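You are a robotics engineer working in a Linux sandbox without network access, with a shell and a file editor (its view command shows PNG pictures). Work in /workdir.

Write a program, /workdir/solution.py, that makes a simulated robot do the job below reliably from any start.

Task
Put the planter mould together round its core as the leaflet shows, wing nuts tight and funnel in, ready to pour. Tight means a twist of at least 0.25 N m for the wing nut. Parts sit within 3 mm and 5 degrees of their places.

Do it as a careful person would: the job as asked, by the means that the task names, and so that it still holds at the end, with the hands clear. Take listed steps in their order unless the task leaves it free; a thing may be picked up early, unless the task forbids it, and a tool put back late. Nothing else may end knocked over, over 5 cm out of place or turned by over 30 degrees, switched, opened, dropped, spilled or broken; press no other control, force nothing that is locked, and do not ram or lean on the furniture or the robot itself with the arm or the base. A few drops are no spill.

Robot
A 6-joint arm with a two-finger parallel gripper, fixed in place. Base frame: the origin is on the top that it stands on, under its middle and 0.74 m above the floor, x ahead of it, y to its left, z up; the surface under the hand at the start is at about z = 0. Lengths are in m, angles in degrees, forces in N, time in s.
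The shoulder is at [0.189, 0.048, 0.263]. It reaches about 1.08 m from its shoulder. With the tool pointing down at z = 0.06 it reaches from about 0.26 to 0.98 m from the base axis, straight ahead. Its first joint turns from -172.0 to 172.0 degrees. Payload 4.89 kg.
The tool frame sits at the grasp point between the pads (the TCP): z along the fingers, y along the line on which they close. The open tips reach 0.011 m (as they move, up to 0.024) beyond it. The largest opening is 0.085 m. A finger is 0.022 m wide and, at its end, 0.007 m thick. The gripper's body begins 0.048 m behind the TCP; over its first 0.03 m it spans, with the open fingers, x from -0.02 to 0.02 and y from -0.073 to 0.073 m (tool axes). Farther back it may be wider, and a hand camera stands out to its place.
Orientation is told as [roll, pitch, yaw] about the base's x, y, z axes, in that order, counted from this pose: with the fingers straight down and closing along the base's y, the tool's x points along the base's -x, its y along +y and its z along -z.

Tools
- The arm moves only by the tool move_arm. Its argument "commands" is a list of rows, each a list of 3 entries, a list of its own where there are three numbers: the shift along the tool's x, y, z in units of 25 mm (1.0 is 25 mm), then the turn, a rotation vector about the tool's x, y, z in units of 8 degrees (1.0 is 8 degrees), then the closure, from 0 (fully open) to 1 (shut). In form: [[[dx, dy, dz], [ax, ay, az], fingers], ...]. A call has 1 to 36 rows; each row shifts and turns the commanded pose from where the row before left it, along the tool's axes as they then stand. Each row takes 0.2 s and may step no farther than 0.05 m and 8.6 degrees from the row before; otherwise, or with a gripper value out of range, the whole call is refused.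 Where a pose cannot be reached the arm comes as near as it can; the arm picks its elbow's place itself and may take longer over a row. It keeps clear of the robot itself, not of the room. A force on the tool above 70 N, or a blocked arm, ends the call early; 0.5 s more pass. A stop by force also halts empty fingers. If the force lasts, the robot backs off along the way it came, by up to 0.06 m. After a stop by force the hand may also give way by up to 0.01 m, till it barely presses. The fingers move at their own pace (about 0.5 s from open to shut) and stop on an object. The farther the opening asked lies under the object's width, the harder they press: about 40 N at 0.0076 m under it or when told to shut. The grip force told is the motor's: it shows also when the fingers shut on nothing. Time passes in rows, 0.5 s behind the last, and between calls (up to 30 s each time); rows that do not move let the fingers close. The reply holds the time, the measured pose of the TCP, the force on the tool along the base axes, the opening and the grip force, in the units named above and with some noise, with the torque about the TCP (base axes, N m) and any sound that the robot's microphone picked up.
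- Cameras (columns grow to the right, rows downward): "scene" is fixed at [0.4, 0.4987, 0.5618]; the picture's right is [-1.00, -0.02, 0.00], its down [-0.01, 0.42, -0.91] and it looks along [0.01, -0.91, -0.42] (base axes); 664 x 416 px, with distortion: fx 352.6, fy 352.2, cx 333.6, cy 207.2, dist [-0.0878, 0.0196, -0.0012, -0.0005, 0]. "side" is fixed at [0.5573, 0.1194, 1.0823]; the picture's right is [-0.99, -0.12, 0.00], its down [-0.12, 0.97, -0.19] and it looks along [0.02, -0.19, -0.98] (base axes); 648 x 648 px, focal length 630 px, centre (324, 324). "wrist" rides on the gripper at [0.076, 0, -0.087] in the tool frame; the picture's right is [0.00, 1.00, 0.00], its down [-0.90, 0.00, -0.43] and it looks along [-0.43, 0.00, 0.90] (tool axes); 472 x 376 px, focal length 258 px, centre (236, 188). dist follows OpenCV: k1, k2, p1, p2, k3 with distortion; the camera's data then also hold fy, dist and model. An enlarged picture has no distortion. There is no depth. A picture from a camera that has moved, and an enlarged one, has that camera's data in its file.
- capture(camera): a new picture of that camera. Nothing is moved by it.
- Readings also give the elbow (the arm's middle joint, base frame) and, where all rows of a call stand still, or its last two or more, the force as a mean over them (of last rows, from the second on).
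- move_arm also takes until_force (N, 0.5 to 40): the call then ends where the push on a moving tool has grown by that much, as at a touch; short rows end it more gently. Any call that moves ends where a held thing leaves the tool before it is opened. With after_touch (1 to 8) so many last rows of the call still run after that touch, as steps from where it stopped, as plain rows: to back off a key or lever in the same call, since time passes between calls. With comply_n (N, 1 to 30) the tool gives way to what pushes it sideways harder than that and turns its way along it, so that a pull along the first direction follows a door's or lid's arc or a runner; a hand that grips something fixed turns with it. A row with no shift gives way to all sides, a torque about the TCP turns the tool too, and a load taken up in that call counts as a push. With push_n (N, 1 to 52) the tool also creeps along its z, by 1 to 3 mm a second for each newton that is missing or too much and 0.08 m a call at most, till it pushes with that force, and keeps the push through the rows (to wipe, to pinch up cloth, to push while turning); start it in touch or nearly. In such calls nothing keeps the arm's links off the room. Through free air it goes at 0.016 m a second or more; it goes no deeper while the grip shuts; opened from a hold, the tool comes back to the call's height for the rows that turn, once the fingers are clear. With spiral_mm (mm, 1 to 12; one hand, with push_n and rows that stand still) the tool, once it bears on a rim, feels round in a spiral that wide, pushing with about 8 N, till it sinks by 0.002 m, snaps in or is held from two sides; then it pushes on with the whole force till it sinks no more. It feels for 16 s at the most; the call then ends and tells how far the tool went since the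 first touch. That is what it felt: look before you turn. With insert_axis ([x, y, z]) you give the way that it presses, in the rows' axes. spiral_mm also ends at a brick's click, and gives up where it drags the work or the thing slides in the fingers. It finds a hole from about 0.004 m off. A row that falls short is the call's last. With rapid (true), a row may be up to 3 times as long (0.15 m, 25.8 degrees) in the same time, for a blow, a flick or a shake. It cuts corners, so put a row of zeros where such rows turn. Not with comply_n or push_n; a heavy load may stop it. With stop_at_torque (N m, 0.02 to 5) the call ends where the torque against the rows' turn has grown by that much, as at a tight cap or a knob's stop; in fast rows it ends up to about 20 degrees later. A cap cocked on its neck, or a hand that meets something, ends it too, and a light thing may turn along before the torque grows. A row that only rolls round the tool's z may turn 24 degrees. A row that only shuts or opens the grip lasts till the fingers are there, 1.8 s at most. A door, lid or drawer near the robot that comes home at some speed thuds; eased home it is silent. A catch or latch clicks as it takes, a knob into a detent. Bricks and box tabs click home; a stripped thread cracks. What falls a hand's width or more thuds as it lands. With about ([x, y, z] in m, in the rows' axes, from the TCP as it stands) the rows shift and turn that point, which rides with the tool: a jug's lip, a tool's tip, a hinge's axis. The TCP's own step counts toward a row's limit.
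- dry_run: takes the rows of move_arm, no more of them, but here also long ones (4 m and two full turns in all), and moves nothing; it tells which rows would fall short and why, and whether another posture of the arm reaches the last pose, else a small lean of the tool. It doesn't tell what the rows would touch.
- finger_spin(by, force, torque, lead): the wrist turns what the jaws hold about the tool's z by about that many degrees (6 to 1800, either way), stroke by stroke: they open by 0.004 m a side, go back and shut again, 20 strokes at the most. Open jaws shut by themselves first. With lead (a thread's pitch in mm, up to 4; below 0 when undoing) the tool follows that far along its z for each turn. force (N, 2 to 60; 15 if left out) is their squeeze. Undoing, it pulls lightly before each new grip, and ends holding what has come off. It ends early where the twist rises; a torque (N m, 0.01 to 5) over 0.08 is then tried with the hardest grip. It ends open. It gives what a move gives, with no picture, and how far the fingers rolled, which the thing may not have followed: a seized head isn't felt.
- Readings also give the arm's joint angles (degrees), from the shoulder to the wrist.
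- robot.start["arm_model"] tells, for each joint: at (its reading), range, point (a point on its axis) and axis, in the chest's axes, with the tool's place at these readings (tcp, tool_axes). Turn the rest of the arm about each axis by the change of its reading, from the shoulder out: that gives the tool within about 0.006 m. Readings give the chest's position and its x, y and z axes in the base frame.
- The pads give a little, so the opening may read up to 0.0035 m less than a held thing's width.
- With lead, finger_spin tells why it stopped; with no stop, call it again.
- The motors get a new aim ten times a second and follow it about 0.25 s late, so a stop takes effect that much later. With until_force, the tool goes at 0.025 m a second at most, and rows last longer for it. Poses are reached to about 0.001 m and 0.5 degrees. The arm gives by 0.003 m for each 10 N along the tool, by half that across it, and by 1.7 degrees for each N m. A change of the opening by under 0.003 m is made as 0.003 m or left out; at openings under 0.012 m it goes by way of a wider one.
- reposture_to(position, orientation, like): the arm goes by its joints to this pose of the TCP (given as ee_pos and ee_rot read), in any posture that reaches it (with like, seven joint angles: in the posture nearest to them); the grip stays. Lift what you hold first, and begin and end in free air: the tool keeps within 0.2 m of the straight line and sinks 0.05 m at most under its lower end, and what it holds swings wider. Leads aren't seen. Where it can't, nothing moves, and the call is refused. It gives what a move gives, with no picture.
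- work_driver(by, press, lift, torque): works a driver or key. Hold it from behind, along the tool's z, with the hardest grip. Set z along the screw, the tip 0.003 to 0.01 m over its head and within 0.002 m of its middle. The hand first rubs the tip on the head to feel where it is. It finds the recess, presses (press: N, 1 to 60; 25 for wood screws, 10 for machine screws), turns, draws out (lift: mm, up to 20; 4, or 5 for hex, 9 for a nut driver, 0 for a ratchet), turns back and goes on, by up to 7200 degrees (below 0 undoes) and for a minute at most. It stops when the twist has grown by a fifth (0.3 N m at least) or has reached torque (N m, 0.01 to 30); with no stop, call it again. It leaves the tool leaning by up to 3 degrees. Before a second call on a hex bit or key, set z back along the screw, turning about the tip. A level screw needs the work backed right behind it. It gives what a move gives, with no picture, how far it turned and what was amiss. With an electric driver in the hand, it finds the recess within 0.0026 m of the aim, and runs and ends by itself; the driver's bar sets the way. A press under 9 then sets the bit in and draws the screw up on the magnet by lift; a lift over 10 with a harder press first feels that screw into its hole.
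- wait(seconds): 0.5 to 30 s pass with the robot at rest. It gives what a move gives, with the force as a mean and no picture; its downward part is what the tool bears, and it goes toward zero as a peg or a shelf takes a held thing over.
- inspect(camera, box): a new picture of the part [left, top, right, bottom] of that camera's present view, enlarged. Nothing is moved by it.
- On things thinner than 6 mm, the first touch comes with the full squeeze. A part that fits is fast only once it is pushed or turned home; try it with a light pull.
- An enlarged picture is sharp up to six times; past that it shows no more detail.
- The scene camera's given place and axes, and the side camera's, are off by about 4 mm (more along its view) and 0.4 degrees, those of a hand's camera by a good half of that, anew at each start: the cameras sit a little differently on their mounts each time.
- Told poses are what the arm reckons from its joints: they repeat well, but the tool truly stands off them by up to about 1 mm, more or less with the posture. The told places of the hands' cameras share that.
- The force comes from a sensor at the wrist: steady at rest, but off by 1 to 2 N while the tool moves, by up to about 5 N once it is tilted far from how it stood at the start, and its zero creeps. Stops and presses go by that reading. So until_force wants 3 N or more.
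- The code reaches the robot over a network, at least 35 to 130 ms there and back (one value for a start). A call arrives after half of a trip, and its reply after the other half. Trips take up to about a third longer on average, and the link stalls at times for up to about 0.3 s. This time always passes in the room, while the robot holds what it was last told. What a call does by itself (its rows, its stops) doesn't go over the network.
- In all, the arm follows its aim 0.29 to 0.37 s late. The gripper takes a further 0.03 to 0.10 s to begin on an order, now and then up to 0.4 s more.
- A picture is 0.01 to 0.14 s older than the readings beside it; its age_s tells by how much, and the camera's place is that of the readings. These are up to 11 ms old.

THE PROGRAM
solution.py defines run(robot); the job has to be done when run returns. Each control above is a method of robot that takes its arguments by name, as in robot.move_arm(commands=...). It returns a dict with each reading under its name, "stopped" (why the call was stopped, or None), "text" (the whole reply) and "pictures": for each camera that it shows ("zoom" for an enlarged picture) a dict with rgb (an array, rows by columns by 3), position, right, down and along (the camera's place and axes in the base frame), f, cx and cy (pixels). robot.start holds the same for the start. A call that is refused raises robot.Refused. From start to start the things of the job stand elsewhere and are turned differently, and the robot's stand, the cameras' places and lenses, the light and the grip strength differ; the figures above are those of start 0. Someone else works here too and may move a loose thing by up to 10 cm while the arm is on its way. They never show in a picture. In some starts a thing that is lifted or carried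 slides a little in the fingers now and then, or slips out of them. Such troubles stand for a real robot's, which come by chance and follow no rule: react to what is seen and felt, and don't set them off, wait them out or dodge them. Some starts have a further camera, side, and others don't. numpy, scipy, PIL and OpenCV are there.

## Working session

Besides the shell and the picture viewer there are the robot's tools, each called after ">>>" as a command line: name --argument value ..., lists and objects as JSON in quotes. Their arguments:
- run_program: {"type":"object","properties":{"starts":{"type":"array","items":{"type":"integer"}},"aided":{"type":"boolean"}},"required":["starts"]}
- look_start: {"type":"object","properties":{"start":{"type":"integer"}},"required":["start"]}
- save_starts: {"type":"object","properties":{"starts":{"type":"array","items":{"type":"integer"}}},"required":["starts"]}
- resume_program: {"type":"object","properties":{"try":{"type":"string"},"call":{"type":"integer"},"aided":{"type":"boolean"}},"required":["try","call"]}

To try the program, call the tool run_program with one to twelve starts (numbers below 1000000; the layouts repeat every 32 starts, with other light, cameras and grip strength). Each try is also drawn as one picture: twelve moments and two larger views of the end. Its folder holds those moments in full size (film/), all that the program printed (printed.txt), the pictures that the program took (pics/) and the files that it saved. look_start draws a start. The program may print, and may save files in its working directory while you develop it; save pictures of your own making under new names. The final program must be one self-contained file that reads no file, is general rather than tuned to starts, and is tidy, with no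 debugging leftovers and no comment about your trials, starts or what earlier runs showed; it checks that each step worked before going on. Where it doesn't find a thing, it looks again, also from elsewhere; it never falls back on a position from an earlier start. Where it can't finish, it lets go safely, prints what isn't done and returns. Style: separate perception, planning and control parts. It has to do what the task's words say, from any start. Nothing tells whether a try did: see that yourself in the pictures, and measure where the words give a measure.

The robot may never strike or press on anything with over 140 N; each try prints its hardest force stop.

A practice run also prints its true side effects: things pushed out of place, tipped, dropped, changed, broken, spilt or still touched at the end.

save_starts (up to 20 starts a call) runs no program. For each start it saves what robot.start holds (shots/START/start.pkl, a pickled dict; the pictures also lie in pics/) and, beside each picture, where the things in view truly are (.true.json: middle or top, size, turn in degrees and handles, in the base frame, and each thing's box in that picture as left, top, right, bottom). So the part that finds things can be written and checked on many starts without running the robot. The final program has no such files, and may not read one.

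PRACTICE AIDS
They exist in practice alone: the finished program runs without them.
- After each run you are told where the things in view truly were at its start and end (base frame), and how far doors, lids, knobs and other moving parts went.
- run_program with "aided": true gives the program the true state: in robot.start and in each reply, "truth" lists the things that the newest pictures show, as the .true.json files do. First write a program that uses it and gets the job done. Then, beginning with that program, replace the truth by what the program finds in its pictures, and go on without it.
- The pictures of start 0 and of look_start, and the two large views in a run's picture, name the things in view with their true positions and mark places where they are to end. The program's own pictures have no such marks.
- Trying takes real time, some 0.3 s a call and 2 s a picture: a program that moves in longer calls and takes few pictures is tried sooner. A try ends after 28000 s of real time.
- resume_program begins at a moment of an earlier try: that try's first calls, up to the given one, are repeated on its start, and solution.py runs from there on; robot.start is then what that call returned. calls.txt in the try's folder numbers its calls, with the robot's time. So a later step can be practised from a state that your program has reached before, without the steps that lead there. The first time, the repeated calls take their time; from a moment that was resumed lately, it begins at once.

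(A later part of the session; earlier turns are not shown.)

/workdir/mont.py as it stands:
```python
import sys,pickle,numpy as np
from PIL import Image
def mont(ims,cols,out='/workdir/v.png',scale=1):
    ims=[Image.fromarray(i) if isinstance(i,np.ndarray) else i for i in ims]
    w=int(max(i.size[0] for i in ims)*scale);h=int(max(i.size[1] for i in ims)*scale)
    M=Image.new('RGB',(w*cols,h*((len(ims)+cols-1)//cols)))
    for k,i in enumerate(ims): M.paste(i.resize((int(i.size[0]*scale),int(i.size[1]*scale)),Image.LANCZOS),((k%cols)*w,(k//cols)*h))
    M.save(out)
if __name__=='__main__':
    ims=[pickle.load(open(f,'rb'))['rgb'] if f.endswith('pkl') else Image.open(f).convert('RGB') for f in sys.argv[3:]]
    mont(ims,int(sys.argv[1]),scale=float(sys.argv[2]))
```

>>> run_program --starts '[1089,1095,1098,1102,1104,1106,1118,1119,1121,1114]' --aided true

```text
start 1089: the program ran to its end; ended at 1002 s after 529 calls; force stops 1, the hardest at 80 N; side effects: none; picture: runs/037_start1089/film.png
truly, at the start (base frame, m): clamping plate middle [0.476, -0.236, 0.066], turned -120.0 degrees; foot piece middle [0.309, -0.039, 0.017], turned -30.0 degrees; core middle [0.328, 0.212, 0.03], turned -27.0 degrees; side piece middle [0.524, -0.454, 0.033], turned 57.0 degrees; side piece middle [0.873, -0.441, 0.033], turned -158.0 degrees; side piece middle [0.619, -0.402, 0.033], turned 165.0 degrees; side piece middle [0.847, -0.224, 0.033], turned -11.0 degrees; collar middle [0.478, 0.052, 0.017], turned -65.0 degrees; clamp bar middle [0.72, -0.237, 0.007], turned 141.0 degrees; sprue funnel middle [0.437, 0.247, 0.024], turned 99.0 degrees; wing nut middle [0.711, -0.342, 0.008], turned 169.0 degrees; wing nut middle [0.748,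 -0.459, 0.008], turned 102.0 degrees; funnel rest middle [0.371, 0.138, 0.012], turned -45.0 degrees; leaflet middle [0.728, 0.086, 0.133], turned -46.0 degrees
truly, at the end (base frame, m): clamping plate middle [0.382, -0.393, 0.066], turned -142.0 degrees; foot piece middle [0.309, -0.039, 0.017], turned -30.0 degrees; core middle [0.328, 0.212, 0.03], turned -27.0 degrees; side piece middle [0.524, -0.454, 0.033], turned 57.0 degrees; side piece middle [0.873, -0.441, 0.033], turned -158.0 degrees; side piece middle [0.619, -0.402, 0.033], turned 165.0 degrees; side piece middle [0.847, -0.224, 0.033], turned -11.0 degrees; collar middle [0.478, 0.052, 0.017], turned -65.0 degrees; clamp bar middle [0.72, -0.237, 0.007], turned 141.0 degrees; sprue funnel middle [0.437, 0.247, 0.024], turned 99.0 degrees; wing nut middle [0.445, -0.344, 0.14], turned 58.0 degrees; wing nut middle [0.748, -0.459, 0.008], turned 102.0 degrees
cycles 10

start 1095: the program ran to its end; ended at 1013 s after 445 calls; force stops 0; side effects: none; picture: runs/037_start1095/film.png
truly, at the start (base frame, m): clamping plate middle [0.245, -0.5, 0.066], turned -90.0 degrees; foot piece middle [0.085, -0.379, 0.017], turned 178.0 degrees; core middle [0.289, -0.173, 0.03], turned -16.0 degrees; side piece middle [0.371, -0.661, 0.033], turned -23.0 degrees; side piece middle [0.29, -0.862, 0.033], turned 161.0 degrees; side piece middle [0.123, -0.652, 0.033], turned 24.0 degrees; side piece middle [0.496, -0.842, 0.033], turned -78.0 degrees; collar middle [0.281, -0.291, 0.017], turned -130.0 degrees; clamp bar middle [0.401, -0.503, 0.007], turned -95.0 degrees; sprue funnel middle [0.339, -0.139, 0.017], turned -107.0 degrees; wing nut middle [0.135, -0.763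, 0.008], turned -65.0 degrees; wing nut middle [0.201, -0.646, 0.008], turned -7.0 degrees; funnel rest middle [0.407, -0.15, 0.012], turned -110.0 degrees
truly, at the end (base frame, m): clamping plate middle [0.246, -0.5, 0.066], turned -90.0 degrees; foot piece middle [0.085, -0.379, 0.017], turned 178.0 degrees; core middle [0.289, -0.173, 0.03], turned -16.0 degrees; side piece middle [0.392, -0.654, 0.033], turned -71.0 degrees; side piece middle [0.29, -0.862, 0.033], turned 161.0 degrees; side piece middle [0.123, -0.652, 0.033], turned 24.0 degrees; side piece middle [0.496, -0.842, 0.033], turned -78.0 degrees; collar middle [0.281, -0.291, 0.017], turned -130.0 degrees; clamp bar middle [0.401, -0.503, 0.007], turned -95.0 degrees; sprue funnel middle [0.339, -0.139, 0.017], turned -107.0 degrees; wing nut middle [0.135, -0.763, 0.008], turned -65.0 degrees; wing nut middle [0.289, -0.492, 0.025], turned -164.0 degrees; leaflet middle [0.579, -0.505, 0.133], turned -94.0 degrees; funnel rest middle [0.407, -0.15, 0.012], turned -110.0 degrees
cycles 1

start 1098: the program ran to its end; ended at 1041 s after 575 calls; force stops 0; side effects: none; picture: runs/037_start1098/film.png
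truly, at the start (base frame, m): clamping plate middle [0.356, -0.338, 0.066], turned -132.0 degrees; foot piece middle [0.245, -0.202, 0.017], turned -49.0 degrees; core middle [0.184, -0.093, 0.03], turned 105.0 degrees; side piece middle [0.744, -0.576, 0.033], turned -90.0 degrees; side piece middle [0.429, -0.472, 0.033], turned 122.0 degrees; side piece middle [0.524, -0.42, 0.033], turned 45.0 degrees; side piece middle [0.692, -0.502, 0.033], turned 86.0 degrees; collar middle [0.394, -0.053, 0.017], turned -33.0 degrees; clamp bar middle [0.563, -0.197, 0.007], turned -60.0 degrees; sprue funnel middle [0.388, 0.103, 0.024], turned -83.0 degrees; wing nut middle [0.859, -0.378, 0.008], turned 151.0 degrees; wing nut middle [0.652, -0.4, 0.008], turned -86.0 degrees
truly, at the end (base frame, m): clamping plate middle [0.365, -0.337, 0.066], turned -133.0 degrees; foot piece middle [0.245, -0.202, 0.017], turned -49.0 degrees; core middle [0.184, -0.093, 0.03], turned 105.0 degrees; side piece middle [0.744, -0.576, 0.033], turned -90.0 degrees; side piece middle [0.429, -0.472, 0.033], turned 122.0 degrees; side piece middle [0.524, -0.42, 0.033], turned 45.0 degrees; side piece middle [0.692, -0.502, 0.033], turned 86.0 degrees; collar middle [0.394, -0.053, 0.017], turned -33.0 degrees; clamp bar middle [0.563, -0.197, 0.007], turned -60.0 degrees; sprue funnel middle [0.388, 0.103, 0.024], turned -83.0 degrees; wing nut middle [0.859, -0.378, 0.008], turned 151.0 degrees; wing nut middle [0.419, -0.278, 0.141], turned 177.0 degrees; leaflet middle [0.672, -0.065, 0.133], turned -47.0 degrees; funnel rest middle [0.301, -0.004, 0.012], turned -45.0 degrees
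cycles 4

start 1102: the program ran to its end; ended at 1178 s after 620 calls; force stops 0; side effects: pm nut0 on the floor; picture: runs/037_start1102/film.png
truly, at the start (base frame, m): clamping plate middle [0.491, -0.205, 0.066], turned -4.0 degrees; foot piece middle [0.36, -0.049, 0.017], turned -39.0 degrees; core middle [0.218, -0.037, 0.03], turned 146.0 degrees; side piece middle [0.813, -0.311, 0.033], turned 43.0 degrees; side piece middle [0.601, -0.501, 0.033], turned -137.0 degrees; side piece middle [0.687, -0.29, 0.033], turned 49.0 degrees; side piece middle [0.637, -0.373, 0.033], turned -161.0 degrees; collar middle [0.454, 0.068, 0.017], turned 118.0 degrees; clamp bar middle [0.675, -0.13, 0.007], turned -58.0 degrees; sprue funnel middle [0.426, 0.271, 0.024], turned 143.0 degrees; wing nut middle [0.765, -0.367, 0.008], turned 34.0 degrees; wing nut middle [0.854, -0.102, 0.008], turned -172.0 degrees; funnel rest middle [0.371, 0.138, 0.012], turned -45.0 degrees; leaflet middle [0.673, 0.123, 0.133], turned -43.0 degrees
truly, at the end (base frame, m): clamping plate middle [0.495, -0.206, 0.066], turned -4.0 degrees; foot piece middle [0.36, -0.049, 0.017], turned -39.0 degrees; core middle [0.218, -0.037, 0.03], turned 146.0 degrees; side piece middle [0.813, -0.311, 0.033], turned 43.0 degrees; side piece middle [0.601, -0.501, 0.033], turned -137.0 degrees; side piece middle [0.687, -0.29, 0.033], turned 49.0 degrees; side piece middle [0.637, -0.373, 0.033], turned -161.0 degrees; collar middle [0.454, 0.068, 0.017], turned 118.0 degrees; clamp bar middle [0.675, -0.13, 0.007], turned -58.0 degrees; sprue funnel middle [0.426, 0.271, 0.024], turned 143.0 degrees; wing nut middle [-2.177, -0.936, -0.732], turned -110.0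 degrees; wing nut middle [0.292, -0.359, 0.008], turned -7.0 degrees
cycles 3

start 1104: the program ran to its end; ended at 1039 s after 564 calls; force stops 0; side effects: none; picture: runs/037_start1104/film.png
truly, at the start (base frame, m): clamping plate middle [0.294, 0.592, 0.067], turned -102.0 degrees; foot piece middle [0.072, 0.358, 0.017], turned -92.0 degrees; core middle [0.304, 0.389, 0.03], turned 80.0 degrees; side piece middle [-0.024, 0.885, 0.033], turned -101.0 degrees; side piece middle [0.042, 0.697, 0.033], turned 18.0 degrees; side piece middle [0.079, 0.79, 0.033], turned -5.0 degrees; side piece middle [0.066, 0.888, 0.033], turned -143.0 degrees; collar middle [-0.02, 0.224, 0.017], turned 13.0 degrees; clamp bar middle [0.095, 0.543, 0.007], turned -108.0 degrees; sprue funnel middle [0.193, 0.36, 0.024], turned 50.0 degrees; wing nut middle [0.218, 0.938, 0.008], turned 57.0 degrees; wing nut middle [0.407, 0.869, 0.008], turned 47.0 degrees; leaflet middle [-0.133, 0.525, 0.133], turned 88.0 degrees
truly, at the end (base frame, m): clamping plate middle [0.255, 0.496, 0.067], turned -109.0 degrees; foot piece middle [0.07, 0.356, 0.017], turned -92.0 degrees; core middle [0.298, 0.347, 0.03], turned 91.0 degrees; side piece middle [-0.024, 0.885, 0.033], turned -101.0 degrees; side piece middle [0.042, 0.697, 0.033], turned 18.0 degrees; side piece middle [0.079, 0.79, 0.033], turned -5.0 degrees; side piece middle [0.066, 0.888, 0.033], turned -143.0 degrees; collar middle [-0.02, 0.224, 0.017], turned 13.0 degrees; clamp bar middle [0.095, 0.543, 0.007], turned -108.0 degrees; sprue funnel middle [0.192, 0.357, 0.025], turned 50.0 degrees; wing nut middle [0.218, 0.938, 0.008], turned 57.0 degrees; wing nut middle [0.251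, 0.454, 0.029], turned -179.0 degrees; funnel rest middle [0.09, 0.215, 0.012], turned 90.0 degrees; leaflet middle [-0.133, 0.525, 0.133], turned 88.0 degrees
cycles 4

start 1106: the program ran to its end; ended at 1050 s after 552 calls; force stops 0; side effects: none; picture: runs/037_start1106/film.png
truly, at the start (base frame, m): clamping plate middle [0.191, -0.434, 0.066], turned 133.0 degrees; foot piece middle [0.186, -0.194, 0.017], turned -84.0 degrees; core middle [0.339, -0.017, 0.03], turned -37.0 degrees; side piece middle [0.496, -0.735, 0.033], turned -91.0 degrees; side piece middle [0.273, -0.684, 0.033], turned -73.0 degrees; side piece middle [0.335, -0.767, 0.033], turned -63.0 degrees; side piece middle [0.193, -0.621, 0.033], turned 151.0 degrees; collar middle [0.388, -0.215, 0.017], turned -96.0 degrees; clamp bar middle [0.357, -0.485, 0.007], turned 88.0 degrees; sprue funnel middle [0.471, -0.064, 0.024], turned 145.0 degrees; wing nut middle [0.178, -0.685, 0.008], turned 19.0 degrees; wing nut middle [0.419, -0.609, 0.008], turned -86.0 degrees; leaflet middle [0.578, -0.428, 0.133], turned -90.0 degrees
truly, at the end (base frame, m): clamping plate middle [0.192, -0.431, 0.066], turned 133.0 degrees; foot piece middle [0.186, -0.194, 0.017], turned -84.0 degrees; core middle [0.339, -0.017, 0.03], turned -37.0 degrees; side piece middle [0.496, -0.735, 0.033], turned -91.0 degrees; side piece middle [0.273, -0.684, 0.033], turned -73.0 degrees; side piece middle [0.335, -0.767, 0.033], turned -63.0 degrees; side piece middle [0.193, -0.621, 0.033], turned 151.0 degrees; collar middle [0.388, -0.215, 0.017], turned -96.0 degrees; clamp bar middle [0.357, -0.485, 0.007], turned 88.0 degrees; sprue funnel middle [0.471, -0.064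, 0.024], turned 145.0 degrees; wing nut middle [0.137, -0.373, 0.141], turned 91.0 degrees; wing nut middle [0.419, -0.609, 0.008], turned -86.0 degrees; funnel rest middle [0.36, -0.115, 0.012], turned -90.0 degrees; leaflet middle [0.578, -0.428, 0.133], turned -90.0 degrees
cycles 9

start 1118: the program ran to its end; ended at 1043 s after 528 calls; force stops 1, the hardest at 70 N; side effects: none; picture: runs/037_start1118/film.png
truly, at the start (base frame, m): clamping plate middle [0.182, -0.535, 0.066], turned 11.0 degrees; foot piece middle [0.241, -0.26, 0.017], turned -98.0 degrees; core middle [0.429, -0.174, 0.03], turned 94.0 degrees; side piece middle [0.085, -0.764, 0.033], turned 119.0 degrees; side piece middle [0.398, -0.871, 0.033], turned 31.0 degrees; side piece middle [0.271, -0.849, 0.033], turned 2.0 degrees; side piece middle [0.315, -0.747, 0.033], turned -46.0 degrees; collar middle [0.367, -0.28, 0.017], turned -83.0 degrees; clamp bar middle [0.383, -0.57, 0.007], turned -94.0 degrees; sprue funnel middle [0.106, -0.36, 0.024], turned -87.0 degrees; wing nut middle [0.514, -0.709, 0.008], turned 41.0 degrees; wing nut middle [0.223, -0.732, 0.008], turned 39.0 degrees
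truly, at the end (base frame, m): clamping plate middle [0.182, -0.536, 0.066], turned 10.0 degrees; foot piece middle [0.241, -0.26, 0.017], turned -98.0 degrees; core middle [0.429, -0.174, 0.03], turned 94.0 degrees; side piece middle [0.085, -0.764, 0.033], turned 119.0 degrees; side piece middle [0.398, -0.871, 0.033], turned 31.0 degrees; side piece middle [0.271, -0.849, 0.033], turned 2.0 degrees; side piece middle [0.315, -0.747, 0.033], turned -46.0 degrees; collar middle [0.367, -0.28, 0.017], turned -83.0 degrees; clamp bar middle [0.383, -0.57, 0.007], turned -94.0 degrees; sprue funnel middle [0.106, -0.36, 0.024], turned -87.0 degrees; wing nut middle [0.514, -0.709, 0.008], turned 41.0 degrees; wing nut middle [0.206, -0.578, 0.026], turned -86.0 degrees; leaflet middle [0.543, -0.451, 0.133], turned -90.0 degrees; funnel rest middle [0.36, -0.165, 0.012], turned -90.0 degrees
cycles 5

start 1119: the program ran to its end; ended at 1037 s after 575 calls; force stops 0; side effects: none; picture: runs/037_start1119/film.png
truly, at the start (base frame, m): clamping plate middle [0.54, -0.085, 0.066], turned 77.0 degrees; foot piece middle [0.757, -0.164, 0.017], turned 174.0 degrees; core middle [0.951, -0.279, 0.03], turned -6.0 degrees; side piece middle [0.314, -0.432, 0.033], turned 133.0 degrees; side piece middle [0.238, -0.395, 0.033], turned 96.0 degrees; side piece middle [0.336, -0.301, 0.033], turned -5.0 degrees; side piece middle [0.324, -0.212, 0.033], turned -10.0 degrees; collar middle [0.769, -0.333, 0.017], turned -179.0 degrees; clamp bar middle [0.604, -0.284, 0.007], turned 162.0 degrees; sprue funnel middle [0.943, -0.127, 0.024], turned 41.0 degrees; wing nut middle [0.4, -0.35, 0.008], turned -53.0 degrees; wing nut middle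 [0.243, -0.144, 0.008], turned 23.0 degrees
truly, at the end (base frame, m): clamping plate middle [0.538, -0.116, 0.066], turned 78.0 degrees; foot piece middle [0.757, -0.164, 0.017], turned 174.0 degrees; core middle [0.951, -0.279, 0.03], turned -6.0 degrees; side piece middle [0.314, -0.432, 0.033], turned 133.0 degrees; side piece middle [0.238, -0.395, 0.033], turned 96.0 degrees; side piece middle [0.336, -0.301, 0.033], turned -5.0 degrees; side piece middle [0.324, -0.212, 0.033], turned -10.0 degrees; collar middle [0.769, -0.333, 0.017], turned -179.0 degrees; clamp bar middle [0.604, -0.284, 0.007], turned 162.0 degrees; sprue funnel middle [0.943, -0.127, 0.024], turned 41.0 degrees; wing nut middle [0.521, -0.194, 0.141], turned -140.0 degrees; wing nut middle [0.243, -0.144, 0.008], turned 23.0 degrees; leaflet middle [0.618, -0.537, 0.133], turned 178.0 degrees; funnel rest middle [0.885, -0.31, 0.012], turned 180.0 degrees
cycles 6

start 1121: the program ran to its end; ended at 1013 s after 673 calls; force stops 0; side effects: none; picture: runs/037_start1121/film.png
truly, at the start (base frame, m): clamping plate middle [0.476, -0.236, 0.066], turned -120.0 degrees; foot piece middle [0.309, -0.039, 0.017], turned -30.0 degrees; core middle [0.328, 0.212, 0.03], turned -27.0 degrees; side piece middle [0.524, -0.454, 0.033], turned 57.0 degrees; side piece middle [0.873, -0.441, 0.033], turned -158.0 degrees; side piece middle [0.619, -0.402, 0.033], turned 165.0 degrees; side piece middle [0.847, -0.224, 0.033], turned -11.0 degrees; collar middle [0.478, 0.052, 0.017], turned -65.0 degrees; clamp bar middle [0.72, -0.237, 0.007], turned 141.0 degrees; sprue funnel middle [0.437, 0.247, 0.024], turned 99.0 degrees; wing nut middle [0.711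, -0.342, 0.008], turned 169.0 degrees; wing nut middle [0.748, -0.459, 0.008], turned 102.0 degrees; leaflet middle [0.728, 0.086, 0.133], turned -46.0 degrees; funnel rest middle [0.371, 0.138, 0.012], turned -45.0 degrees
truly, at the end (base frame, m): clamping plate middle [0.478, -0.23, 0.066], turned -119.0 degrees; foot piece middle [0.309, -0.039, 0.017], turned -30.0 degrees; core middle [0.328, 0.212, 0.03], turned -27.0 degrees; side piece middle [0.524, -0.454, 0.033], turned 57.0 degrees; side piece middle [0.873, -0.441, 0.033], turned -158.0 degrees; side piece middle [0.619, -0.402, 0.033], turned 165.0 degrees; side piece middle [0.847, -0.224, 0.033], turned -11.0 degrees; collar middle [0.478, 0.052, 0.017], turned -65.0 degrees; clamp bar middle [0.72, -0.237, 0.007], turned 141.0 degrees; sprue funnel middle [0.437, 0.247, 0.024], turned 99.0 degrees; wing nut middle [0.625, -0.282, 0.012], turned 69.0 degrees; wing nut middle [0.748, -0.459, 0.008], turned 102.0 degrees; leaflet middle [0.728, 0.086, 0.133], turned -46.0 degrees
cycles 1

start 1114: the program ran to its end; ended at 1053 s after 587 calls; force stops 0; side effects: none; picture: runs/037_start1114/film.png
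truly, at the start (base frame, m): clamping plate middle [0.178, -0.528, 0.066], turned 15.0 degrees; foot piece middle [0.061, -0.321, 0.017], turned -112.0 degrees; core middle [0.204, -0.2, 0.03], turned -26.0 degrees; side piece middle [0.245, -0.777, 0.033], turned -74.0 degrees; side piece middle [0.409, -0.8, 0.033], turned 104.0 degrees; side piece middle [-0.002, -0.8, 0.033], turned -82.0 degrees; side piece middle [0.161, -0.716, 0.033], turned -160.0 degrees; collar middle [0.223, -0.325, 0.017], turned -113.0 degrees; clamp bar middle [0.365, -0.524, 0.007], turned -100.0 degrees; sprue funnel middle [0.436, -0.25, 0.024], turned 13.0 degrees; wing nut middle [0.383, -0.881, 0.008], turned 96.0 degrees; wing nut middle [0.156, -0.929, 0.008], turned -21.0 degrees; leaflet middle [0.525, -0.536, 0.133], turned -89.0 degrees; funnel rest middle [0.31, -0.215, 0.012], turned -90.0 degrees
truly, at the end (base frame, m): clamping plate middle [0.176, -0.526, 0.066], turned 14.0 degrees; foot piece middle [0.061, -0.321, 0.017], turned -112.0 degrees; core middle [0.204, -0.2, 0.03], turned -26.0 degrees; side piece middle [0.245, -0.777, 0.033], turned -74.0 degrees; side piece middle [0.409, -0.8, 0.033], turned 104.0 degrees; side piece middle [-0.002, -0.8, 0.033], turned -82.0 degrees; side piece middle [0.161, -0.716, 0.033], turned -160.0 degrees; collar middle [0.223, -0.325, 0.017], turned -113.0 degrees; clamp bar middle [0.365, -0.524, 0.007], turned -100.0 degrees; sprue funnel middle [0.436, -0.25, 0.024], turned 13.0 degrees; wing nut middle [0.491, 0.049, 0.012], turned -29.0 degrees; wing nut middle [0.156, -0.929, 0.008], turned -21.0 degrees; square candle middle [0.56, 0.24, 0.041], turned -70.0 degrees; funnel rest middle [0.31, -0.215, 0.012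], turned -90.0 degrees; hexagonal candle middle [0.56, 0.32, 0.041], turned -90.0 degrees
cycles 2
```

```bash
cd /workdir; ALL=2 python3 t_nutstat.py 037 | cut -c1-170
```

```text
variant -0.6 level: {'ok': 1}
   rolled, tilt 0 7 {'ok': 1}
   rolled, tilt 7 17 {'ok': 5, ' the mould is not where it was': 8, ' stopped on the way: stopped i': 1}
   rolled, tilt 17 90 {'ok': 2, ' the wing nut slipped out of t': 1}
variant -1.6 level: {'ok': 3, 'staged': 1, ' the mould is not where it was': 1}
   rolled, tilt 0 7 {' the mould is not where it was': 1, 'ok': 1}
   rolled, tilt 7 17 {'ok': 8, ' the mould is not where it was': 5, ' the wing nut slipped out of t': 1}
   rolled, tilt 17 90 {'ok': 5, ' the wing nut slipped out of t': 1, ' stopped on the way: stopped i': 1}
variant 0.6 level: {'ok': 2, ' the mould is not where it was': 1}
   rolled, tilt 0 7 {' the wing nut slipped out of t': 1, ' stopped on the way: stopped i': 2, 'ok': 3, ' the mould is not where it was': 1}
   rolled, tilt 7 17 {'ok': 3, ' the mould is not where it was': 2, ' the fingers did not close on ': 1}
   rolled, tilt 17 90 {'ok': 4, ' stopped on the way: stopped i': 1, ' the wing nut slipped out of t': 1}
roll 14 037_1104 tilt  0 slant  97 w 41.6 spin 17 depth [1.8 0.7 6.2 5.2]  low1.6 ok -0.6
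roll 15 037_1104 tilt  8 slant  90 w 42.1 spin -14 depth [0.4 0.7 7.7 3.7]   the mould is not where it was -0.6
roll 15 037_1106 tilt  8 slant  89 w 41.5 spin -15 depth [1.  0.8 6.1 5.3]   the mould is not where it was -0.6
roll 16 037_1106 tilt  8 slant  89 w 42.2 spin -15 depth [0.3 0.7 7.1 4.3]   the mould is not where it was -0.6
roll 16 037_1102 tilt  8 slant  89 w 42.0 spin -19 depth [1.  1.4 7.9 3.5]   the mould is not where it was -0.6
roll 16 037_1118 tilt  8 slant  89 w 41.8 spin -14 depth [0.3 0.6 5.8 5.6]   the mould is not where it was -0.6
roll  1 037_1098 tilt  8 slant  89 w 42.2 spin  0 depth [4.7 5.  4.7 4.8]  low1.4 ok -0.6
roll 15 037_1118 tilt  8 slant  89 w 41.8 spin 14 depth [ 6.5  4.9 -0.4  0.3]  low2.8 ok -0.6
roll 16 037_1098 tilt  8 slant  89 w 0.0    stopped on the way: stopped i -0.6
roll 16 037_1119 tilt  9 slant  88 w 42.0 spin -14 depth [-0.   0.7  7.3  4.1]   the mould is not where it was -0.6
roll 15 037_1118 tilt 10 slant  87 w 42.8 spin 15 depth [ 0.1 -2.2  3.1  8.7]  low4.5 low1.4 ok -0.6
roll 14 037_1089 tilt 10 slant  86 w 41.7 spin -14 depth [0.7 1.3 8.5 2.9]   the mould is not where it was -0.6
roll 15 037_1089 tilt 10 slant  86 w 41.7 spin 15 depth [7.8 3.7 0.2 0.8]  low1.3 ok -0.6
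roll 15 037_1106 tilt 12 slant  85 w 42.2 spin 14 depth [ 7.7  3.8 -0.6  0.4]   the mould is not where it was -0.6
roll 15 037_1106 tilt 12 slant  85 w 41.5 spin 14 depth [ 8.4  3.  -0.2  0.8]  low3.4 low1.2 ok -0.6
roll 15 037_1114 tilt 14 slant  83 w 42.0 spin -14 depth [ 0.4 -0.2  9.3  2.2]  low1.5 ok -0.6
roll 14 037_1106 tilt 28 slant  69 w 42.2 spin -14 depth [-1.9 -0.7  7.1  4.1]   the wing nut slipped out of t -0.6
roll 14 037_1106 tilt 28 slant  68 w 41.5 spin -14 depth [-1.6 -1.1  7.9  3.4]  low2.0 ok -0.6
roll 14 037_1119 tilt 46 slant  50 w 41.7 spin -14 depth [-1.5 -1.6  8.2  2.6]  low2.4 ok -0.6
roll 16 037_1095 tilt  0 slant  97 w 41.5 spin -15 depth [3.2 2.1 5.3 6.2]   the mould is not where it was -1.6
roll  0 037_1102 tilt  2 slant  99 w 42.0 spin  0 depth [6.1 5.1 6.2 5.3]  low1.9 ok -1.6
roll 16 037_1118 tilt  2 slant  95 w 41.5 spin 14 depth [4.6 6.8 1.6 0.8]  low2.4 ok -1.6
roll 15 037_1106 tilt  8 slant  89 w 42.2 spin -15 depth [0.4 0.6 7.  4.4]   the mould is not where it was -1.6
roll 15 037_1098 tilt  8 slant  89 w 9.9    the wing nut slipped out of t -1.6
roll 16 037_1098 tilt  8 slant  89 w 42.2 spin -15 depth [0.2 0.4 6.6 4.8]  low2.3 ok -1.6
roll 15 037_1089 tilt  8 slant  89 w 41.7 spin -14 depth [0.7 0.9 7.4 4. ]  low2.7 ok -1.6
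roll 16 037_1089 tilt  8 slant  89 w 41.7 spin 15 depth [6.8 4.6 0.2 0.4]  low2.2 ok -1.6
roll 16 037_1106 tilt  8 slant  89 w 42.2 spin -14 depth [0.6 0.8 5.9 5.5]   the mould is not where it was -1.6
roll 16 037_1089 tilt 10 slant  87 w 41.7 spin -14 depth [0.3 0.9 7.7 3.7]   the mould is not where it was -1.6
roll 15 037_1098 tilt 10 slant  87 w 41.4 spin 19 depth [7.6 3.8 0.6 1.3]  low1.7 ok -1.6
roll 15 037_1118 tilt 10 slant  87 w 41.8 spin -17 depth [0.4 0.7 8.2 3.2]  low3.2 low3.0 low2.1 ok -1.6
roll 16 037_1118 tilt 10 slant  87 w 41.8 spin -14 depth [0.4 1.1 8.2 3.3]  low2.3 ok -1.6
roll 15 037_1089 tilt 10 slant  86 w 42.0 spin 15 depth [6.6 4.8 0.1 0.3]  low2.0 ok -1.6
roll 16 037_1119 tilt 10 slant  87 w 41.7 spin -14 depth [0.6 1.  8.7 2.7]  low2.2 ok -1.6
roll  1 037_1089 tilt 10 slant  87 w 42.0 spin  0 depth [5.5 3.7 5.2 3.6]  low3.0 ok -1.6
roll  0 037_1118 tilt 10 slant  86 w 41.8 spin -0 depth [5.7 3.4 5.8 3.4]   the mould is not where it was -1.6
roll 15 037_1106 tilt 12 slant  85 w 42.2 spin 15 depth [ 6.7  4.7 -0.9  0.2]   the mould is not where it was -1.6
roll 15 037_1106 tilt 12 slant  85 w 41.5 spin 14 depth [ 7.5  4.  -0.4  0.5]   the mould is not where it was -1.6
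roll  0 037_1104 tilt 20 slant  77 w 42.1 spin  0 depth [4.3 0.9 3.9 1.2]  low1.9 ok -1.6
roll 16 037_1089 tilt 28 slant  68 w 42.0 spin 15 depth [-1.8 -0.2  8.3  3.3]   the wing nut slipped out of t -1.6
roll 14 037_1106 tilt 28 slant  68 w 41.5 spin -15 depth [-1.7 -0.9  7.8  3.9]  low2.3 ok -1.6
roll  0 037_1114 tilt 28 slant 124 w 42.0 spin -0 depth [1.  1.9 0.9 2.1]  staged -1.6
roll 14 037_1102 tilt 28 slant  69 w 41.7 spin -14 depth [-2.  -0.3  7.2  4.5]  low1.8 ok -1.6
roll 14 037_1089 tilt 30 slant  67 w 41.7 spin -14 depth [-2.   0.2  7.5  3.5]  low1.5 ok -1.6
roll 14 037_1089 tilt 30 slant  67 w 41.7 spin -14 depth [-2.1 -1.   7.2  3.6]  low2.0 ok -1.6
roll 14 037_1121 tilt 30 slant  67 w 0.0    stopped on the way: stopped i -1.6
roll 14 037_1106 tilt 32 slant  64 w 41.5 spin 14 depth [ 6.5  4.4 -2.4 -0.5]  low2.2 ok -1.6
roll 16 037_1095 tilt  0 slant  97 w 0.0    the wing nut slipped out of t 0.6
roll 16 037_1095 tilt  0 slant  97 w 0.0    stopped on the way: stopped i 0.6
roll 14 037_1106 tilt  0 slant  97 w 41.5 spin -13 depth [5.8 5.7 2.2 1. ]  low2.4 ok 0.6
roll 15 037_1118 tilt  4 slant 101 w 41.5 spin -14 depth [ 1.4 -0.3  5.8  5.7]  low2.3 ok 0.6
roll 15 037_1104 tilt  6 slant  91 w 42.1 spin -15 depth [-0.2 -0.3  5.7  5.7]  low2.0 ok 0.6
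roll 15 037_1106 tilt  6 slant  90 w 41.5 spin 15 depth [6.9 4.5 0.3 0.2]   the mould is not where it was 0.6
roll 15 037_1095 tilt  6 slant  90 w 0.0    stopped on the way: stopped i 0.6
roll 15 037_1119 tilt  8 slant  89 w 42.0 spin -14 depth [0.1 0.5 8.1 3.4]   the mould is not where it was 0.6
roll 16 037_1102 tilt  8 slant  89 w 42.0 spin -14 depth [0.1 0.3 7.5 3.9]   the mould is not where it was 0.6
roll 16 037_1114 tilt 10 slant  88 w 36.0    the fingers did not close on  0.6
roll 16 037_1089 tilt 10 slant  87 w 41.7 spin 16 depth [ 8.3  3.2 -0.9  0.1]  low1.9 ok 0.6
roll  1 037_1121 tilt 10 slant  87 w 42.0 spin -1 depth [4.  2.7 4.5 2.6]   the mould is not where it was 0.6
roll 15 037_1098 tilt 12 slant  85 w 42.2 spin -14 depth [-0.5  0.6  8.4  3.1]  low2.3 ok 0.6
roll 16 037_1119 tilt 12 slant  85 w 41.7 spin 16 depth [ 8.2  3.2 -1.2  0.2]  low2.7 ok 0.6
roll  0 037_1102 tilt 18 slant  79 w 42.0 spin -2 depth [3.1 1.8 4.3 1.8]  low2.3 ok 0.6
roll  9 037_1119 tilt 28 slant  69 w 41.7 spin 10 depth [-2.5 -0.7  3.7  2.9]   the wing nut slipped out of t 0.6
roll 14 037_1106 tilt 28 slant  70 w 42.2 spin -13 depth [-1.2 -1.4  7.5  2. ]  low1.7 ok 0.6
roll 14 037_1119 tilt 28 slant  69 w 41.7 spin -14 depth [-1.6 -0.1  8.2  3. ]  low1.6 ok 0.6
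roll  1 037_1102 tilt 28 slant  69 w 41.7 spin  0 depth [2.6 1.  2.5 0.6]  low1.4 ok 0.6
roll 16 037_1118 tilt 30 slant  66 w 0.0    stopped on the way: stopped i 0.6
roll 14 037_1106 tilt 32 slant  65 w 41.5 spin 13 depth [ 5.9  3.4 -2.5 -1.3]  low2.3 ok 0.6
roll 14 037_1106 tilt 32 slant  65 w 41.5 spin 14 depth [ 7.2  2.9 -1.7 -2.4]  low1.9 ok 0.6
```

```bash
cd /workdir && for s in 1089 1095 1098 1102 1104 1106 1114 1118 1119 1121; do echo "== $s"; grep -E "TOSSED|LAID|STRAY o[0-9]+ . 0\.[5-9]|Trying again|SHOVE|ENDED|plan NONE" runs/037_start$s/log.txt | cut -c1-105 | awk '{ $1="";$3=""; print}' | sed 's/## Trying again://; s/the wing nut/nut/' | tr '\n' ';' | cut -c1-1100; echo; done
```

```text
== 1089
 145  LAID; 203  LAID; 210   nut lies otherwise than planned for.; 228  STRAY o044 4 0.83 wing@235,331,7 y51 r0 tilt 121 middle [235. 332. 13.]; 228  plan NONE 0; 228  SHOVE wing@235,331,7 y51 r0 [40. 68. 0.]; 310  LAID; 360  LAID; 412  LAID; 463  LAID; 491   the mould is not where it was seen.; 574  LAID; 620  LAID; 646   the mould is not where it was seen.; 707   nut slipped out of the fingers.; 735  TOSSED; 808  STRAY o120 4 0.74 wing@343,-404,140 y69 r0 tilt 1 middle [ 342. -406. 130.]; 827   nut is caught on something.; 856  STRAY o129 4 0.81 wing@367,-384,139 y68 r0 tilt 1 middle [ 366. -386. 138.]; 877   nut is caught on something.; 901  STRAY o136 4 0.76 wing@395,-360,139 y68 r0 tilt 1 middle [ 396. -357. 134.]; 924   nut is caught on something.; 970  STRAY o147 4 0.76 wing@422,-361,139 y-122 r0 tilt 0 middle [ 424. -359. 128.]; 997   nut is caught on something.;

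== 1095
 88  plan NONE 197; 94  plan NONE 197; 94  SHOVE wing@201,-646,8 y-7 r1 [ 40. -68. 0.]; 131   nut slipped out of the fingers.; 159   stopped on the way: stopped in row 7: the held thing left the tool; the; 165  plan NONE 267; 169  plan NONE 267; 169  SHOVE wing@340,-651,7 y169 r2 [-40. -68. 0.]; 220   stopped on the way: stopped in row 11: the held thing left the tool; the; 237  STRAY o059 4 0.80 wing@202,-460,24 y104 r0 tilt 96 middle [ 204. -459. 29.]; 248  plan NONE 427; 248  SHOVE wing@202,-460,24 y104 r0 [ 68. -40. 0.]; 277  STRAY o064 4 0.86 wing@222,-462,24 y124 r0 tilt 97 middle [ 224. -462. 30.]; 287  plan NONE 425; 287  SHOVE wing@222,-462,24 y124 r0 [ 68. -40. 0.]; 316  STRAY o069 4 0.82 wing@277,-491,24 y-37 r2 tilt 96 middle [ 277. -490. 29.]; 325  plan NONE 690; 325  SHOVE wing@277,-491,24 y-37 r2 [79. 0. 0.]; 357  STRAY o074 4 0.82 wing@280,-496,24 y-53 r2 tilt 96 middle [ 281. -496. 29.]; 368  plan NONE 690; 368  SHOVE wing@280,-496,24 y-53 r2 [79. 0. 0.]; 426  STRAY o083 4 0.84 wing@282,-494,24 y120 r0 tilt 96 middle [ 283. -493. 29.]; 437  plan NONE 429; 437  SHOVE 

== 1098
 147  LAID; 164   nut slipped out of the fingers.; 213  LAID; 259  LAID; 279   stopped on the way: stopped in row 5: the held thing left the tool; the; 333   stopped on the way: stopped in row 6: the held thing left the tool; the; 383  STRAY o066 4 0.69 wing@417,-281,141 y-1 r0 tilt 0 middle [ 420. -282. 136.]; 410   rig: no place.; 467  STRAY o078 4 0.71 wing@417,-280,141 y180 r0 tilt 1 middle [ 415. -279. 137.]; 494   rig: no place.; 523  STRAY o086 4 0.72 wing@417,-280,140 y179 r0 tilt 0 middle [ 413. -280. 138.]; 554   rig: no place.; 606  STRAY o099 4 0.71 wing@417,-279,141 y-0 r0 tilt 0 middle [ 415. -280. 137.]; 648   rig: no place.; 815  STRAY o129 4 0.77 wing@419,-278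,141 y177 r0 tilt 0 middle [ 420. -278. 138.]; 852   rig: no place.; 900  STRAY o141 4 0.79 wing@420,-278,141 y177 r0 tilt 0 middle [ 419. -279. 138.]; 940   rig: no place.; 997  STRAY o154 4 0.72 wing@419,-279,140 y-3 r0 tilt 0 middle [ 419. -279. 138.]; 1032   rig: no place.;

== 1102
 157  LAID; 184   the mould is not where it was seen.; 252   stopped on the way: stopped in row 6: the held thing left the tool; the; 677  LAID; 712   the mould is not where it was seen.; 1178  LAID;

== 1104
 139  LAID; 184  LAID; 254   the mould is not where it was seen.; 349  LAID; 458  STRAY o081 4 0.83 wing@278,514,139 y155 r0 tilt 0 middle [279. 513. 135.]; 480   nut is caught on something.; 505  STRAY o087 4 0.78 wing@270,481,140 y155 r0 tilt 0 middle [274. 480. 136.]; 526   nut is caught on something.; 552  STRAY o093 4 0.81 wing@263,446,140 y-25 r0 tilt 0 middle [265. 446. 133.]; 583   nut is caught on something.; 825  STRAY o139 4 0.83 wing@250,456,28 y1 r0 tilt 1 middle [250. 457. 26.]; 858   rig: no place.; 936  STRAY o155 4 0.80 wing@250,455,28 y-179 r0 tilt 1 middle [252. 455. 26.]; 966   rig: no place.; 992  STRAY o163 4 0.80 wing@250,455,28 y-179 r0 tilt 0 middle [251. 455. 27.]; 1029   rig: no place.;

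== 1106
 126   the mould is not where it was seen.; 214  LAID; 245   the mould is not where it was seen.; 322  LAID; 350   the mould is not where it was seen.; 423  LAID; 458   the mould is not where it was seen.; 546  LAID; 605  LAID; 638   the mould is not where it was seen.; 724  LAID; 759   the mould is not where it was seen.; 847  LAID; 874   the mould is not where it was seen.; 943  LAID; 977   the mould is not where it was seen.; 1046   nut slipped out of the fingers.;

== 1114
 175  LAID; 197   the fingers did not close on nut as planned.; 236   rig: no place.; 482   rig: no place.; 530   rig: no place.; 587   rig: no place.; 652   rig: no place.; 708   rig: no place.; 766   rig: no place.; 820   rig: no place.; 877   rig: no place.; 923   rig: no place.; 978   rig: no place.; 1039   rig: no place.;

== 1118
 112   the mould is not where it was seen.; 168   the mould is not where it was seen.; 256  LAID; 308  LAID; 363   stopped on the way: stopped in row 19: the held thing left the tool; the; 420  LAID; 473  LAID; 540   stopped on the way: stopped in row 3: the held thing left the tool; the; 574   stopped on the way: stopped in row 25: the held thing left the tool; the; 593   nut is not on its stud.; 611  STRAY o100 4 0.84 wing@230,-550,24 y-41 r0 tilt 97 middle [ 229. -551. 29.]; 620  plan NONE 425; 620  SHOVE wing@230,-550,24 y-41 r0 [-20. -76. 0.]; 654  STRAY o105 4 0.81 wing@227,-565,25 y-33 r0 tilt 96 middle [ 230. -569. 32.]; 664  plan NONE 427; 664  SHOVE wing@227,-565,25 y-33 r0 [-20. -76. 0.]; 699  STRAY o110 4 0.83 wing@226,-565,24 y-30 r0 tilt 97 middle [ 227. -569. 30.]; 709  plan NONE 423; 709  SHOVE wing@226,-565,24 y-30 r0 [-20. -76. 0.]; 736  STRAY o115 4 0.79 wing@222,-566,24 y166 r2 tilt 96 middle [ 220. -568. 29.]; 744  plan NONE 527; 744  SHOVE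 wing@222,-566,24 y166 r2 [-20. -76. 0.]; 776  STRAY o120 4 0.78 wing@217,-566,25 y137 r2 tilt 97 middle [ 220. -570. 31.]; 7

== 1119
 87  plan NONE 358; 94  plan NONE 358; 94  SHOVE wing@401,-349,8 y-52 r3 [69. 0. 0.]; 158  LAID; 204  LAID; 250  LAID; 275   the mould is not where it was seen.; 346  LAID; 371   the mould is not where it was seen.; 428   nut slipped out of the fingers.; 452  TOSSED; 514  STRAY o098 4 0.60 wing@526,-193,139 y-140 r0 tilt 1 middle [ 524. -195. 138.]; 541   rig: no place.; 588  STRAY o110 4 0.76 wing@525,-193,140 y-140 r0 tilt 0 middle [ 528. -191. 137.]; 626   rig: no place.; 716  STRAY o127 4 0.74 wing@525,-193,140 y39 r0 tilt 0 middle [ 524. -194. 136.]; 747   rig: no place.; 795  STRAY o139 4 0.76 wing@525,-194,139 y-141 r0 tilt 0 middle [ 524. -194. 137.]; 838   rig: no place.; 870  STRAY o148 4 0.76 wing@524,-194,140 y-148 r0 tilt 0 middle [ 526. -192. 138.]; 904   rig: no place.; 988  STRAY o166 4 0.73 wing@524,-194,140 y-147 r0 tilt 0 middle [ 523. -195. 135.]; 1028   rig: no place.;

== 1121
 118   the mould is not where it was seen.; 156   stopped on the way: stopped in row 5: the held thing left the tool; the; 184   rig: no place.; 225   rig: no place.; 271   rig: no place.; 314   rig: no place.; 366   rig: no place.; 406   rig: no place.; 444   rig: no place.; 488   rig: no place.; 536   rig: no place.; 580   rig: no place.; 629   rig: no place.; 675   rig: no place.; 716   rig: no place.; 770   rig: no place.; 789   nut lies otherwise than planned for.; 826   rig: no place.; 873   rig: no place.; 916   rig: no place.; 957   rig: no place.; 1004   rig: no place.;
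```

```bash
cd /workdir && echo 1102; awk '$2>=185 && $2<=262' runs/037_start1102/log.txt | cut -c1-190 | grep -v -E " rec |observed| see " | tail -22; for s in 1089 1118; do echo $s; grep -n -E "70 N|force on the tool (was|rose|went)|blocked" runs/037_start$s/log.txt | cut -c1-330 | head -3; done
```

```text
1102
 110   200   30 == ADVANCE VARIANT 0.6
 112   203   30   fit o039 locate_mould plat 0.97  [-0.4 -0.2  0.1  0.   0.   0.1]
 118   211   33  plan width 42 slant 68 tilt 28>68 final effort 13
 120   216   33   fit o044 pick wing 0.50/0.50  [ 0.3  0.1 -0.3  0.5 -0.8 -0.1]
 121   219   33    mv 8 {'until_force': 8} z43.9 off [ 0.5 -0.6 -0.4 -0.1 -0.2  0.2] F [ 0.7  0.6 -0.8] Tz -0.05 w56.1 q6 -83 
 122   221   33    mv 5 {'until_force': 8} z27.1 off [ 0.9 -0.8  0.1 -0.1 -0.   0.1] F [ 0.   0.8 -0.9] Tz -0.06 w56.1 q6 -82 
 123   223   33    mv 7 {'until_force': 4} z22.7 off [ 0.8 -1.   0.1 -0.1 -0.  -0. ] F [0.1 0.8 0.1] Tz -0.03 w56.1 q6 -82 STOP stopped in row 6: the force on the tool changed by as much a
 124   224   33    mv 1  z25.8 off [ 0.8 -0.7  0.4 -0.1 -0.  -0. ] F [ 0.8  0.6 -0.4] Tz -0.04 w56.1 q6 -82 
 125   226   33    mv 1  z26.0 off [ 0.7 -0.8  0.6 -0.1 -0.  -0. ] F [ 0.9  0.7 -0.6] Tz -0.06 w41.7 q6 -82 
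 126   227   33    mv 1  z26.0 off [ 0.7 -0.7  0.6 -0.1 -0.  -0. ] F [ 0.3  0.6 -0.6] Tz -0.07 w41.7 q6 -82 
 130   236   34   fit o045 held wing 0.55/0.56  [ 0.3 -0.1 -0.4  0.2  0.9  1.1]
 131   236   34   fit o046 locate_mould plat 0.82/0.82  [-0.3  0.1  0.1  0.   0.  -0.1]
 132   237   34    mv 1  z157.5 off [ 0.5  0.1  1.3 -0.   0.1  0.1] F [0.1 0.2 1.2] Tz -0.04 w41.7 q6 -13 
 133   238   34    mv 1  z156.4 off [ 0.8 -0.1  0.6  0.3 -0.2  0.3] F [-0.3  0.1  0.8] Tz -0.03 w41.7 q6 -14 
 134   239   34    mv 1  z157.1 off [ 1.  -0.1  0.7  0.1  0.1 -0.1] F [-0.3  0.   0.4] Tz -0.02 w41.7 q6 -13 
 135   241   34    mv 6 {'until_force': 8} z145.7 off [ 1.6 -0.1  0.6 -0.  -0.2 -0. ] F [ 0.4  0.9 -0.3] Tz 0.00 w41.7 q6 -13 
 135   241   34   lowered 8 [ 0.6 -0.1  1.4 -0.1 -0.2  0.1]
 135   241   34   nut o000 kept
 138   252   34    mv 6  z63.0 off [ 0.7 -0.2 -0.8 -0.4 -0.  -0.2] F [1.2 0.8 0.9] Tz -0.06 w0.0 q6 52 STOP stopped in row 6: the held thing left the tool; the commande
 138   252   34 ## Trying again: stopped on the way: stopped in row 6: the held thing left the tool; the commanded pose is now the measured one.
 138   252   34 == ADVANCE VARIANT -1.6
 139   254   35    mv 7  z244.7 off [ 0.3  1.3 -0.2 -0.6 -0.2  0.1] F [ 0.9 -0.3 -0.2] Tz 0.01 w56.1 q6 58  heard: thud, thud, thud, thud
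1089
1118
265: 286   496   73    TEXT mean force: [-1.94, 0.69, 6.24] / stops so far: 1, the hardest at 70 N / stopped in row 1: the force on the tool passed its limit at 70 N (the readings are from after the stop); the commanded pose is now the measured one q [ -4.  24. 144. 166. 100. 103.] want [411.  72.  22.]
```

```bash
cd /workdir && for s in 1089 1118; do echo $s; awk '/ mv /{ if (match($0,/F \[[^]]*\]/)) { f=substr($0,RSTART+3,RLENGTH-4); n=split(f,a," "); m=0; for(i=1;i<=n;i++) m+=a[i]*a[i]; if (m>400) print } } /TEXT/{print}' runs/037_start$s/log.txt | cut -c1-300 | grep -v "left the tool" | head -8; done
```

```text
1089
 155   290   53    TEXT  q [-91.  11. 152. 165.  22.  91.] want [ 419. -305.  217.]
 396   732   98    TEXT stops so far: 1, the hardest at 80 N / stopped in row 4: the force on the tool passed its limit at 80 N (the readings are from after the stop); the commanded pose is now the measured one q [-77.  13. 119. 129.  83. -98.] want [ 331. -436.   45.]
 468   879  137    mv 1  z196.1 off [-1.9 -0.5 -0.  -0.4  0.1 -0.2] F [ -5.1  -4.  -20.6] Tz 0.01 w43.2 q6 -46 
1118
  11    22    2    TEXT  q [-90.  -1. 106. 104.  90. -32.] want [ 194. -470.  350.]
  49    70   22    TEXT  q [-96.   4.  86.  91.  90. -99.] want [ 137. -535.  441.]
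 286   496   73    TEXT mean force: [-1.94, 0.69, 6.24] / stops so far: 1, the hardest at 70 N / stopped in row 1: the force on the tool passed its limit at 70 N (the readings are from after the stop); the commanded pose is now the measured one q [ -4.  24. 144. 166. 100. 103.] want [411.  72.  22.]
```

```bash
cd /workdir && sed -n 255,275p runs/037_start1118/log.txt | cut -c1-200; echo; grep -n " 39[0-9]   7[23]" runs/037_start1089/log.txt | cut -c1-160; python3 mont.py 3 0.9 runs/037_start1102/o043*.jpg runs/037_start1102/o044_pick.jpg runs/037_start1102/o045_held.jpg
```

```text
 278   475   63   rec o086 0.75 wing@410,70,7 y163 r2 like 0.93
 279   475   64   rec - 0.14 wing@365,-138,8 y180 r1 like 0.73
 279   475   64  observed o087 eye [417. 134. 278.]  foreign 625 | foot@241,-256,17 y-8 r0, clam@382,-568,8 y86 r0, funn@105,-356,25 y0 r0, side@82,-764,33 y163 r0, side@268,-850,33 y47 r0, side@312,-
 279   475   72  plan width 42 slant 87 tilt 10>87 final effort 33
 281   488   73   fit o088 pick wing 0.79/0.77  [ 0.2  0.  -0.4  0.8  1.9  0.5]
 282   490   73    mv 8 {'until_force': 8} z45.2 off [-0.6 -0.4 -0.2  0.  -0.   0.2] F [-1.4  0.3  0.7] Tz 0.04 w56.1 q6 104 
 283   492   73    mv 5 {'until_force': 8} z26.7 off [-0.7 -0.7  0.9  0.  -0.   0.3] F [-1.3  0.2  0. ] Tz 0.05 w56.1 q6 103 
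 284   494   73    mv 7 {'until_force': 4} z21.5 off [ 0.4 -0.4 -0.   0.  -0.   0.3] F [-1.4 -0.2  1.4] Tz 0.05 w56.1 q6 103 STOP stopped in row 6: the force on the tool changed by as much a
 285   495   73    mv 1  z22.3 off [ 0.2 -0.4 -0.1  0.  -0.   0.3] F [-1.6  0.   0.2] Tz 0.06 w56.1 q6 103 
 286   496   73    mv 1  z24.3 off [ 0.5  0.   1.9  0.1 -0.1 -0.1] F [-0.7  0.1  0.6] Tz 0.02 w41.8 q6 103 STOP stopped in row 1: the force on the tool passed its limit at 
 286   496   73    TEXT mean force: [-1.94, 0.69, 6.24] / stops so far: 1, the hardest at 70 N / stopped in row 1: the force on the tool passed its limit at 70 N (the readings are from after the stop)
 287   498   73    mv 1  z24.1 off [ 0.7  0.   1.7  0.1 -0.  -0.2] F [-1.2  0.  -0.4] Tz 0.03 w41.8 q6 103 
 291   517   81   fit o089 held wing 0.75/0.77  [-0.3 -1.3  0.5  0.7 -0.5  1.6]
 292   517   81   fit o090 locate_mould plat 0.84/0.82  [ 0.4 -0.2  0.   0.   0.  -0. ]
 293   518   81    mv 1  z153.1 off [ 0.2 -0.8 -0.1  0.1 -0.  -0.1] F [-0.5  0.2 -0.2] Tz -0.05 w41.8 q6 2 
 294   519   81    mv 1  z152.3 off [ 0.7 -1.1 -0.2  0.3 -0.2  0.1] F [-0.3  0.5  0. ] Tz -0.07 w41.8 q6 2 
 295   520   81    mv 1  z152.2 off [ 0.5 -1.  -0.4  0.1 -0.2  0.4] F [0.1 0.3 0.1] Tz -0.04 w41.8 q6 2 
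 296   522   81    mv 6 {'until_force': 8} z141.9 off [ 1.5 -0.3  0.4 -0.2 -0.2  0.2] F [1.2 0.5 2.8] Tz -0.05 w41.5 q6 2 
 296   522   81   lowered 8 [ 1.1  0.6  2.3 -0.2 -0.1 -0.2]
 296   522   81   nut o000 kept
 299   527   82    mv 1  z206.7 off [ 0.9 -0.8  0.2  0.1 -0.   0.2] F [-0.3  0.8 -0.5] Tz -0.14 w41.5 q6 2 

354: 392   724   97    mv 8 {'until_force': 8} z158.5 off [-0.7 -0.7 -0.  -0.1 -0.1 -0. ] F [-0.2 -0.1  0.8] Tz 0.02 w55.6 q6 -68 
355: 393   725   97    mv 1  z158.4 off [-0.6 -0.8 -0.1 -0.  -0.1 -0. ] F [ 0.  -0.5  0.9] Tz 0.02 w17.2 q6 -68 
356: 396   732   98    mv 11  z166.2 off [ 0.  0.  0.  0. -0. -0.] F [-0.4 -2.3 -6.9] Tz -0.01 w4.1 q6 -98 STOP stopped in row 4: the force on the tool passed i
357: 396   732   98    TEXT stops so far: 1, the hardest at 80 N / stopped in row 4: the force on the tool passed its limit at 80 N (the readings are from after
358: 397   733   98    mv 1  z166.5 off [-0.2  0.2  0.3 -0.1 -0.  -0. ] F [-0.8  0.1  0.3] Tz 0.01 w39.9 q6 -98 
359: 398   735   98    mv 3  z203.7 off [ 0.4  1.  -2.5  0.6  0.1 -0. ] F [-0.6  0.3  0.2] Tz 0.00 w39.9 q6 -98 
360: 398   735   98 TOSSED
361: 398   735   98 == ADVANCE VARIANT -0.6
362: 399   736   98  see [ 330. -421.    8.] 0.33 True tilt 0
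```

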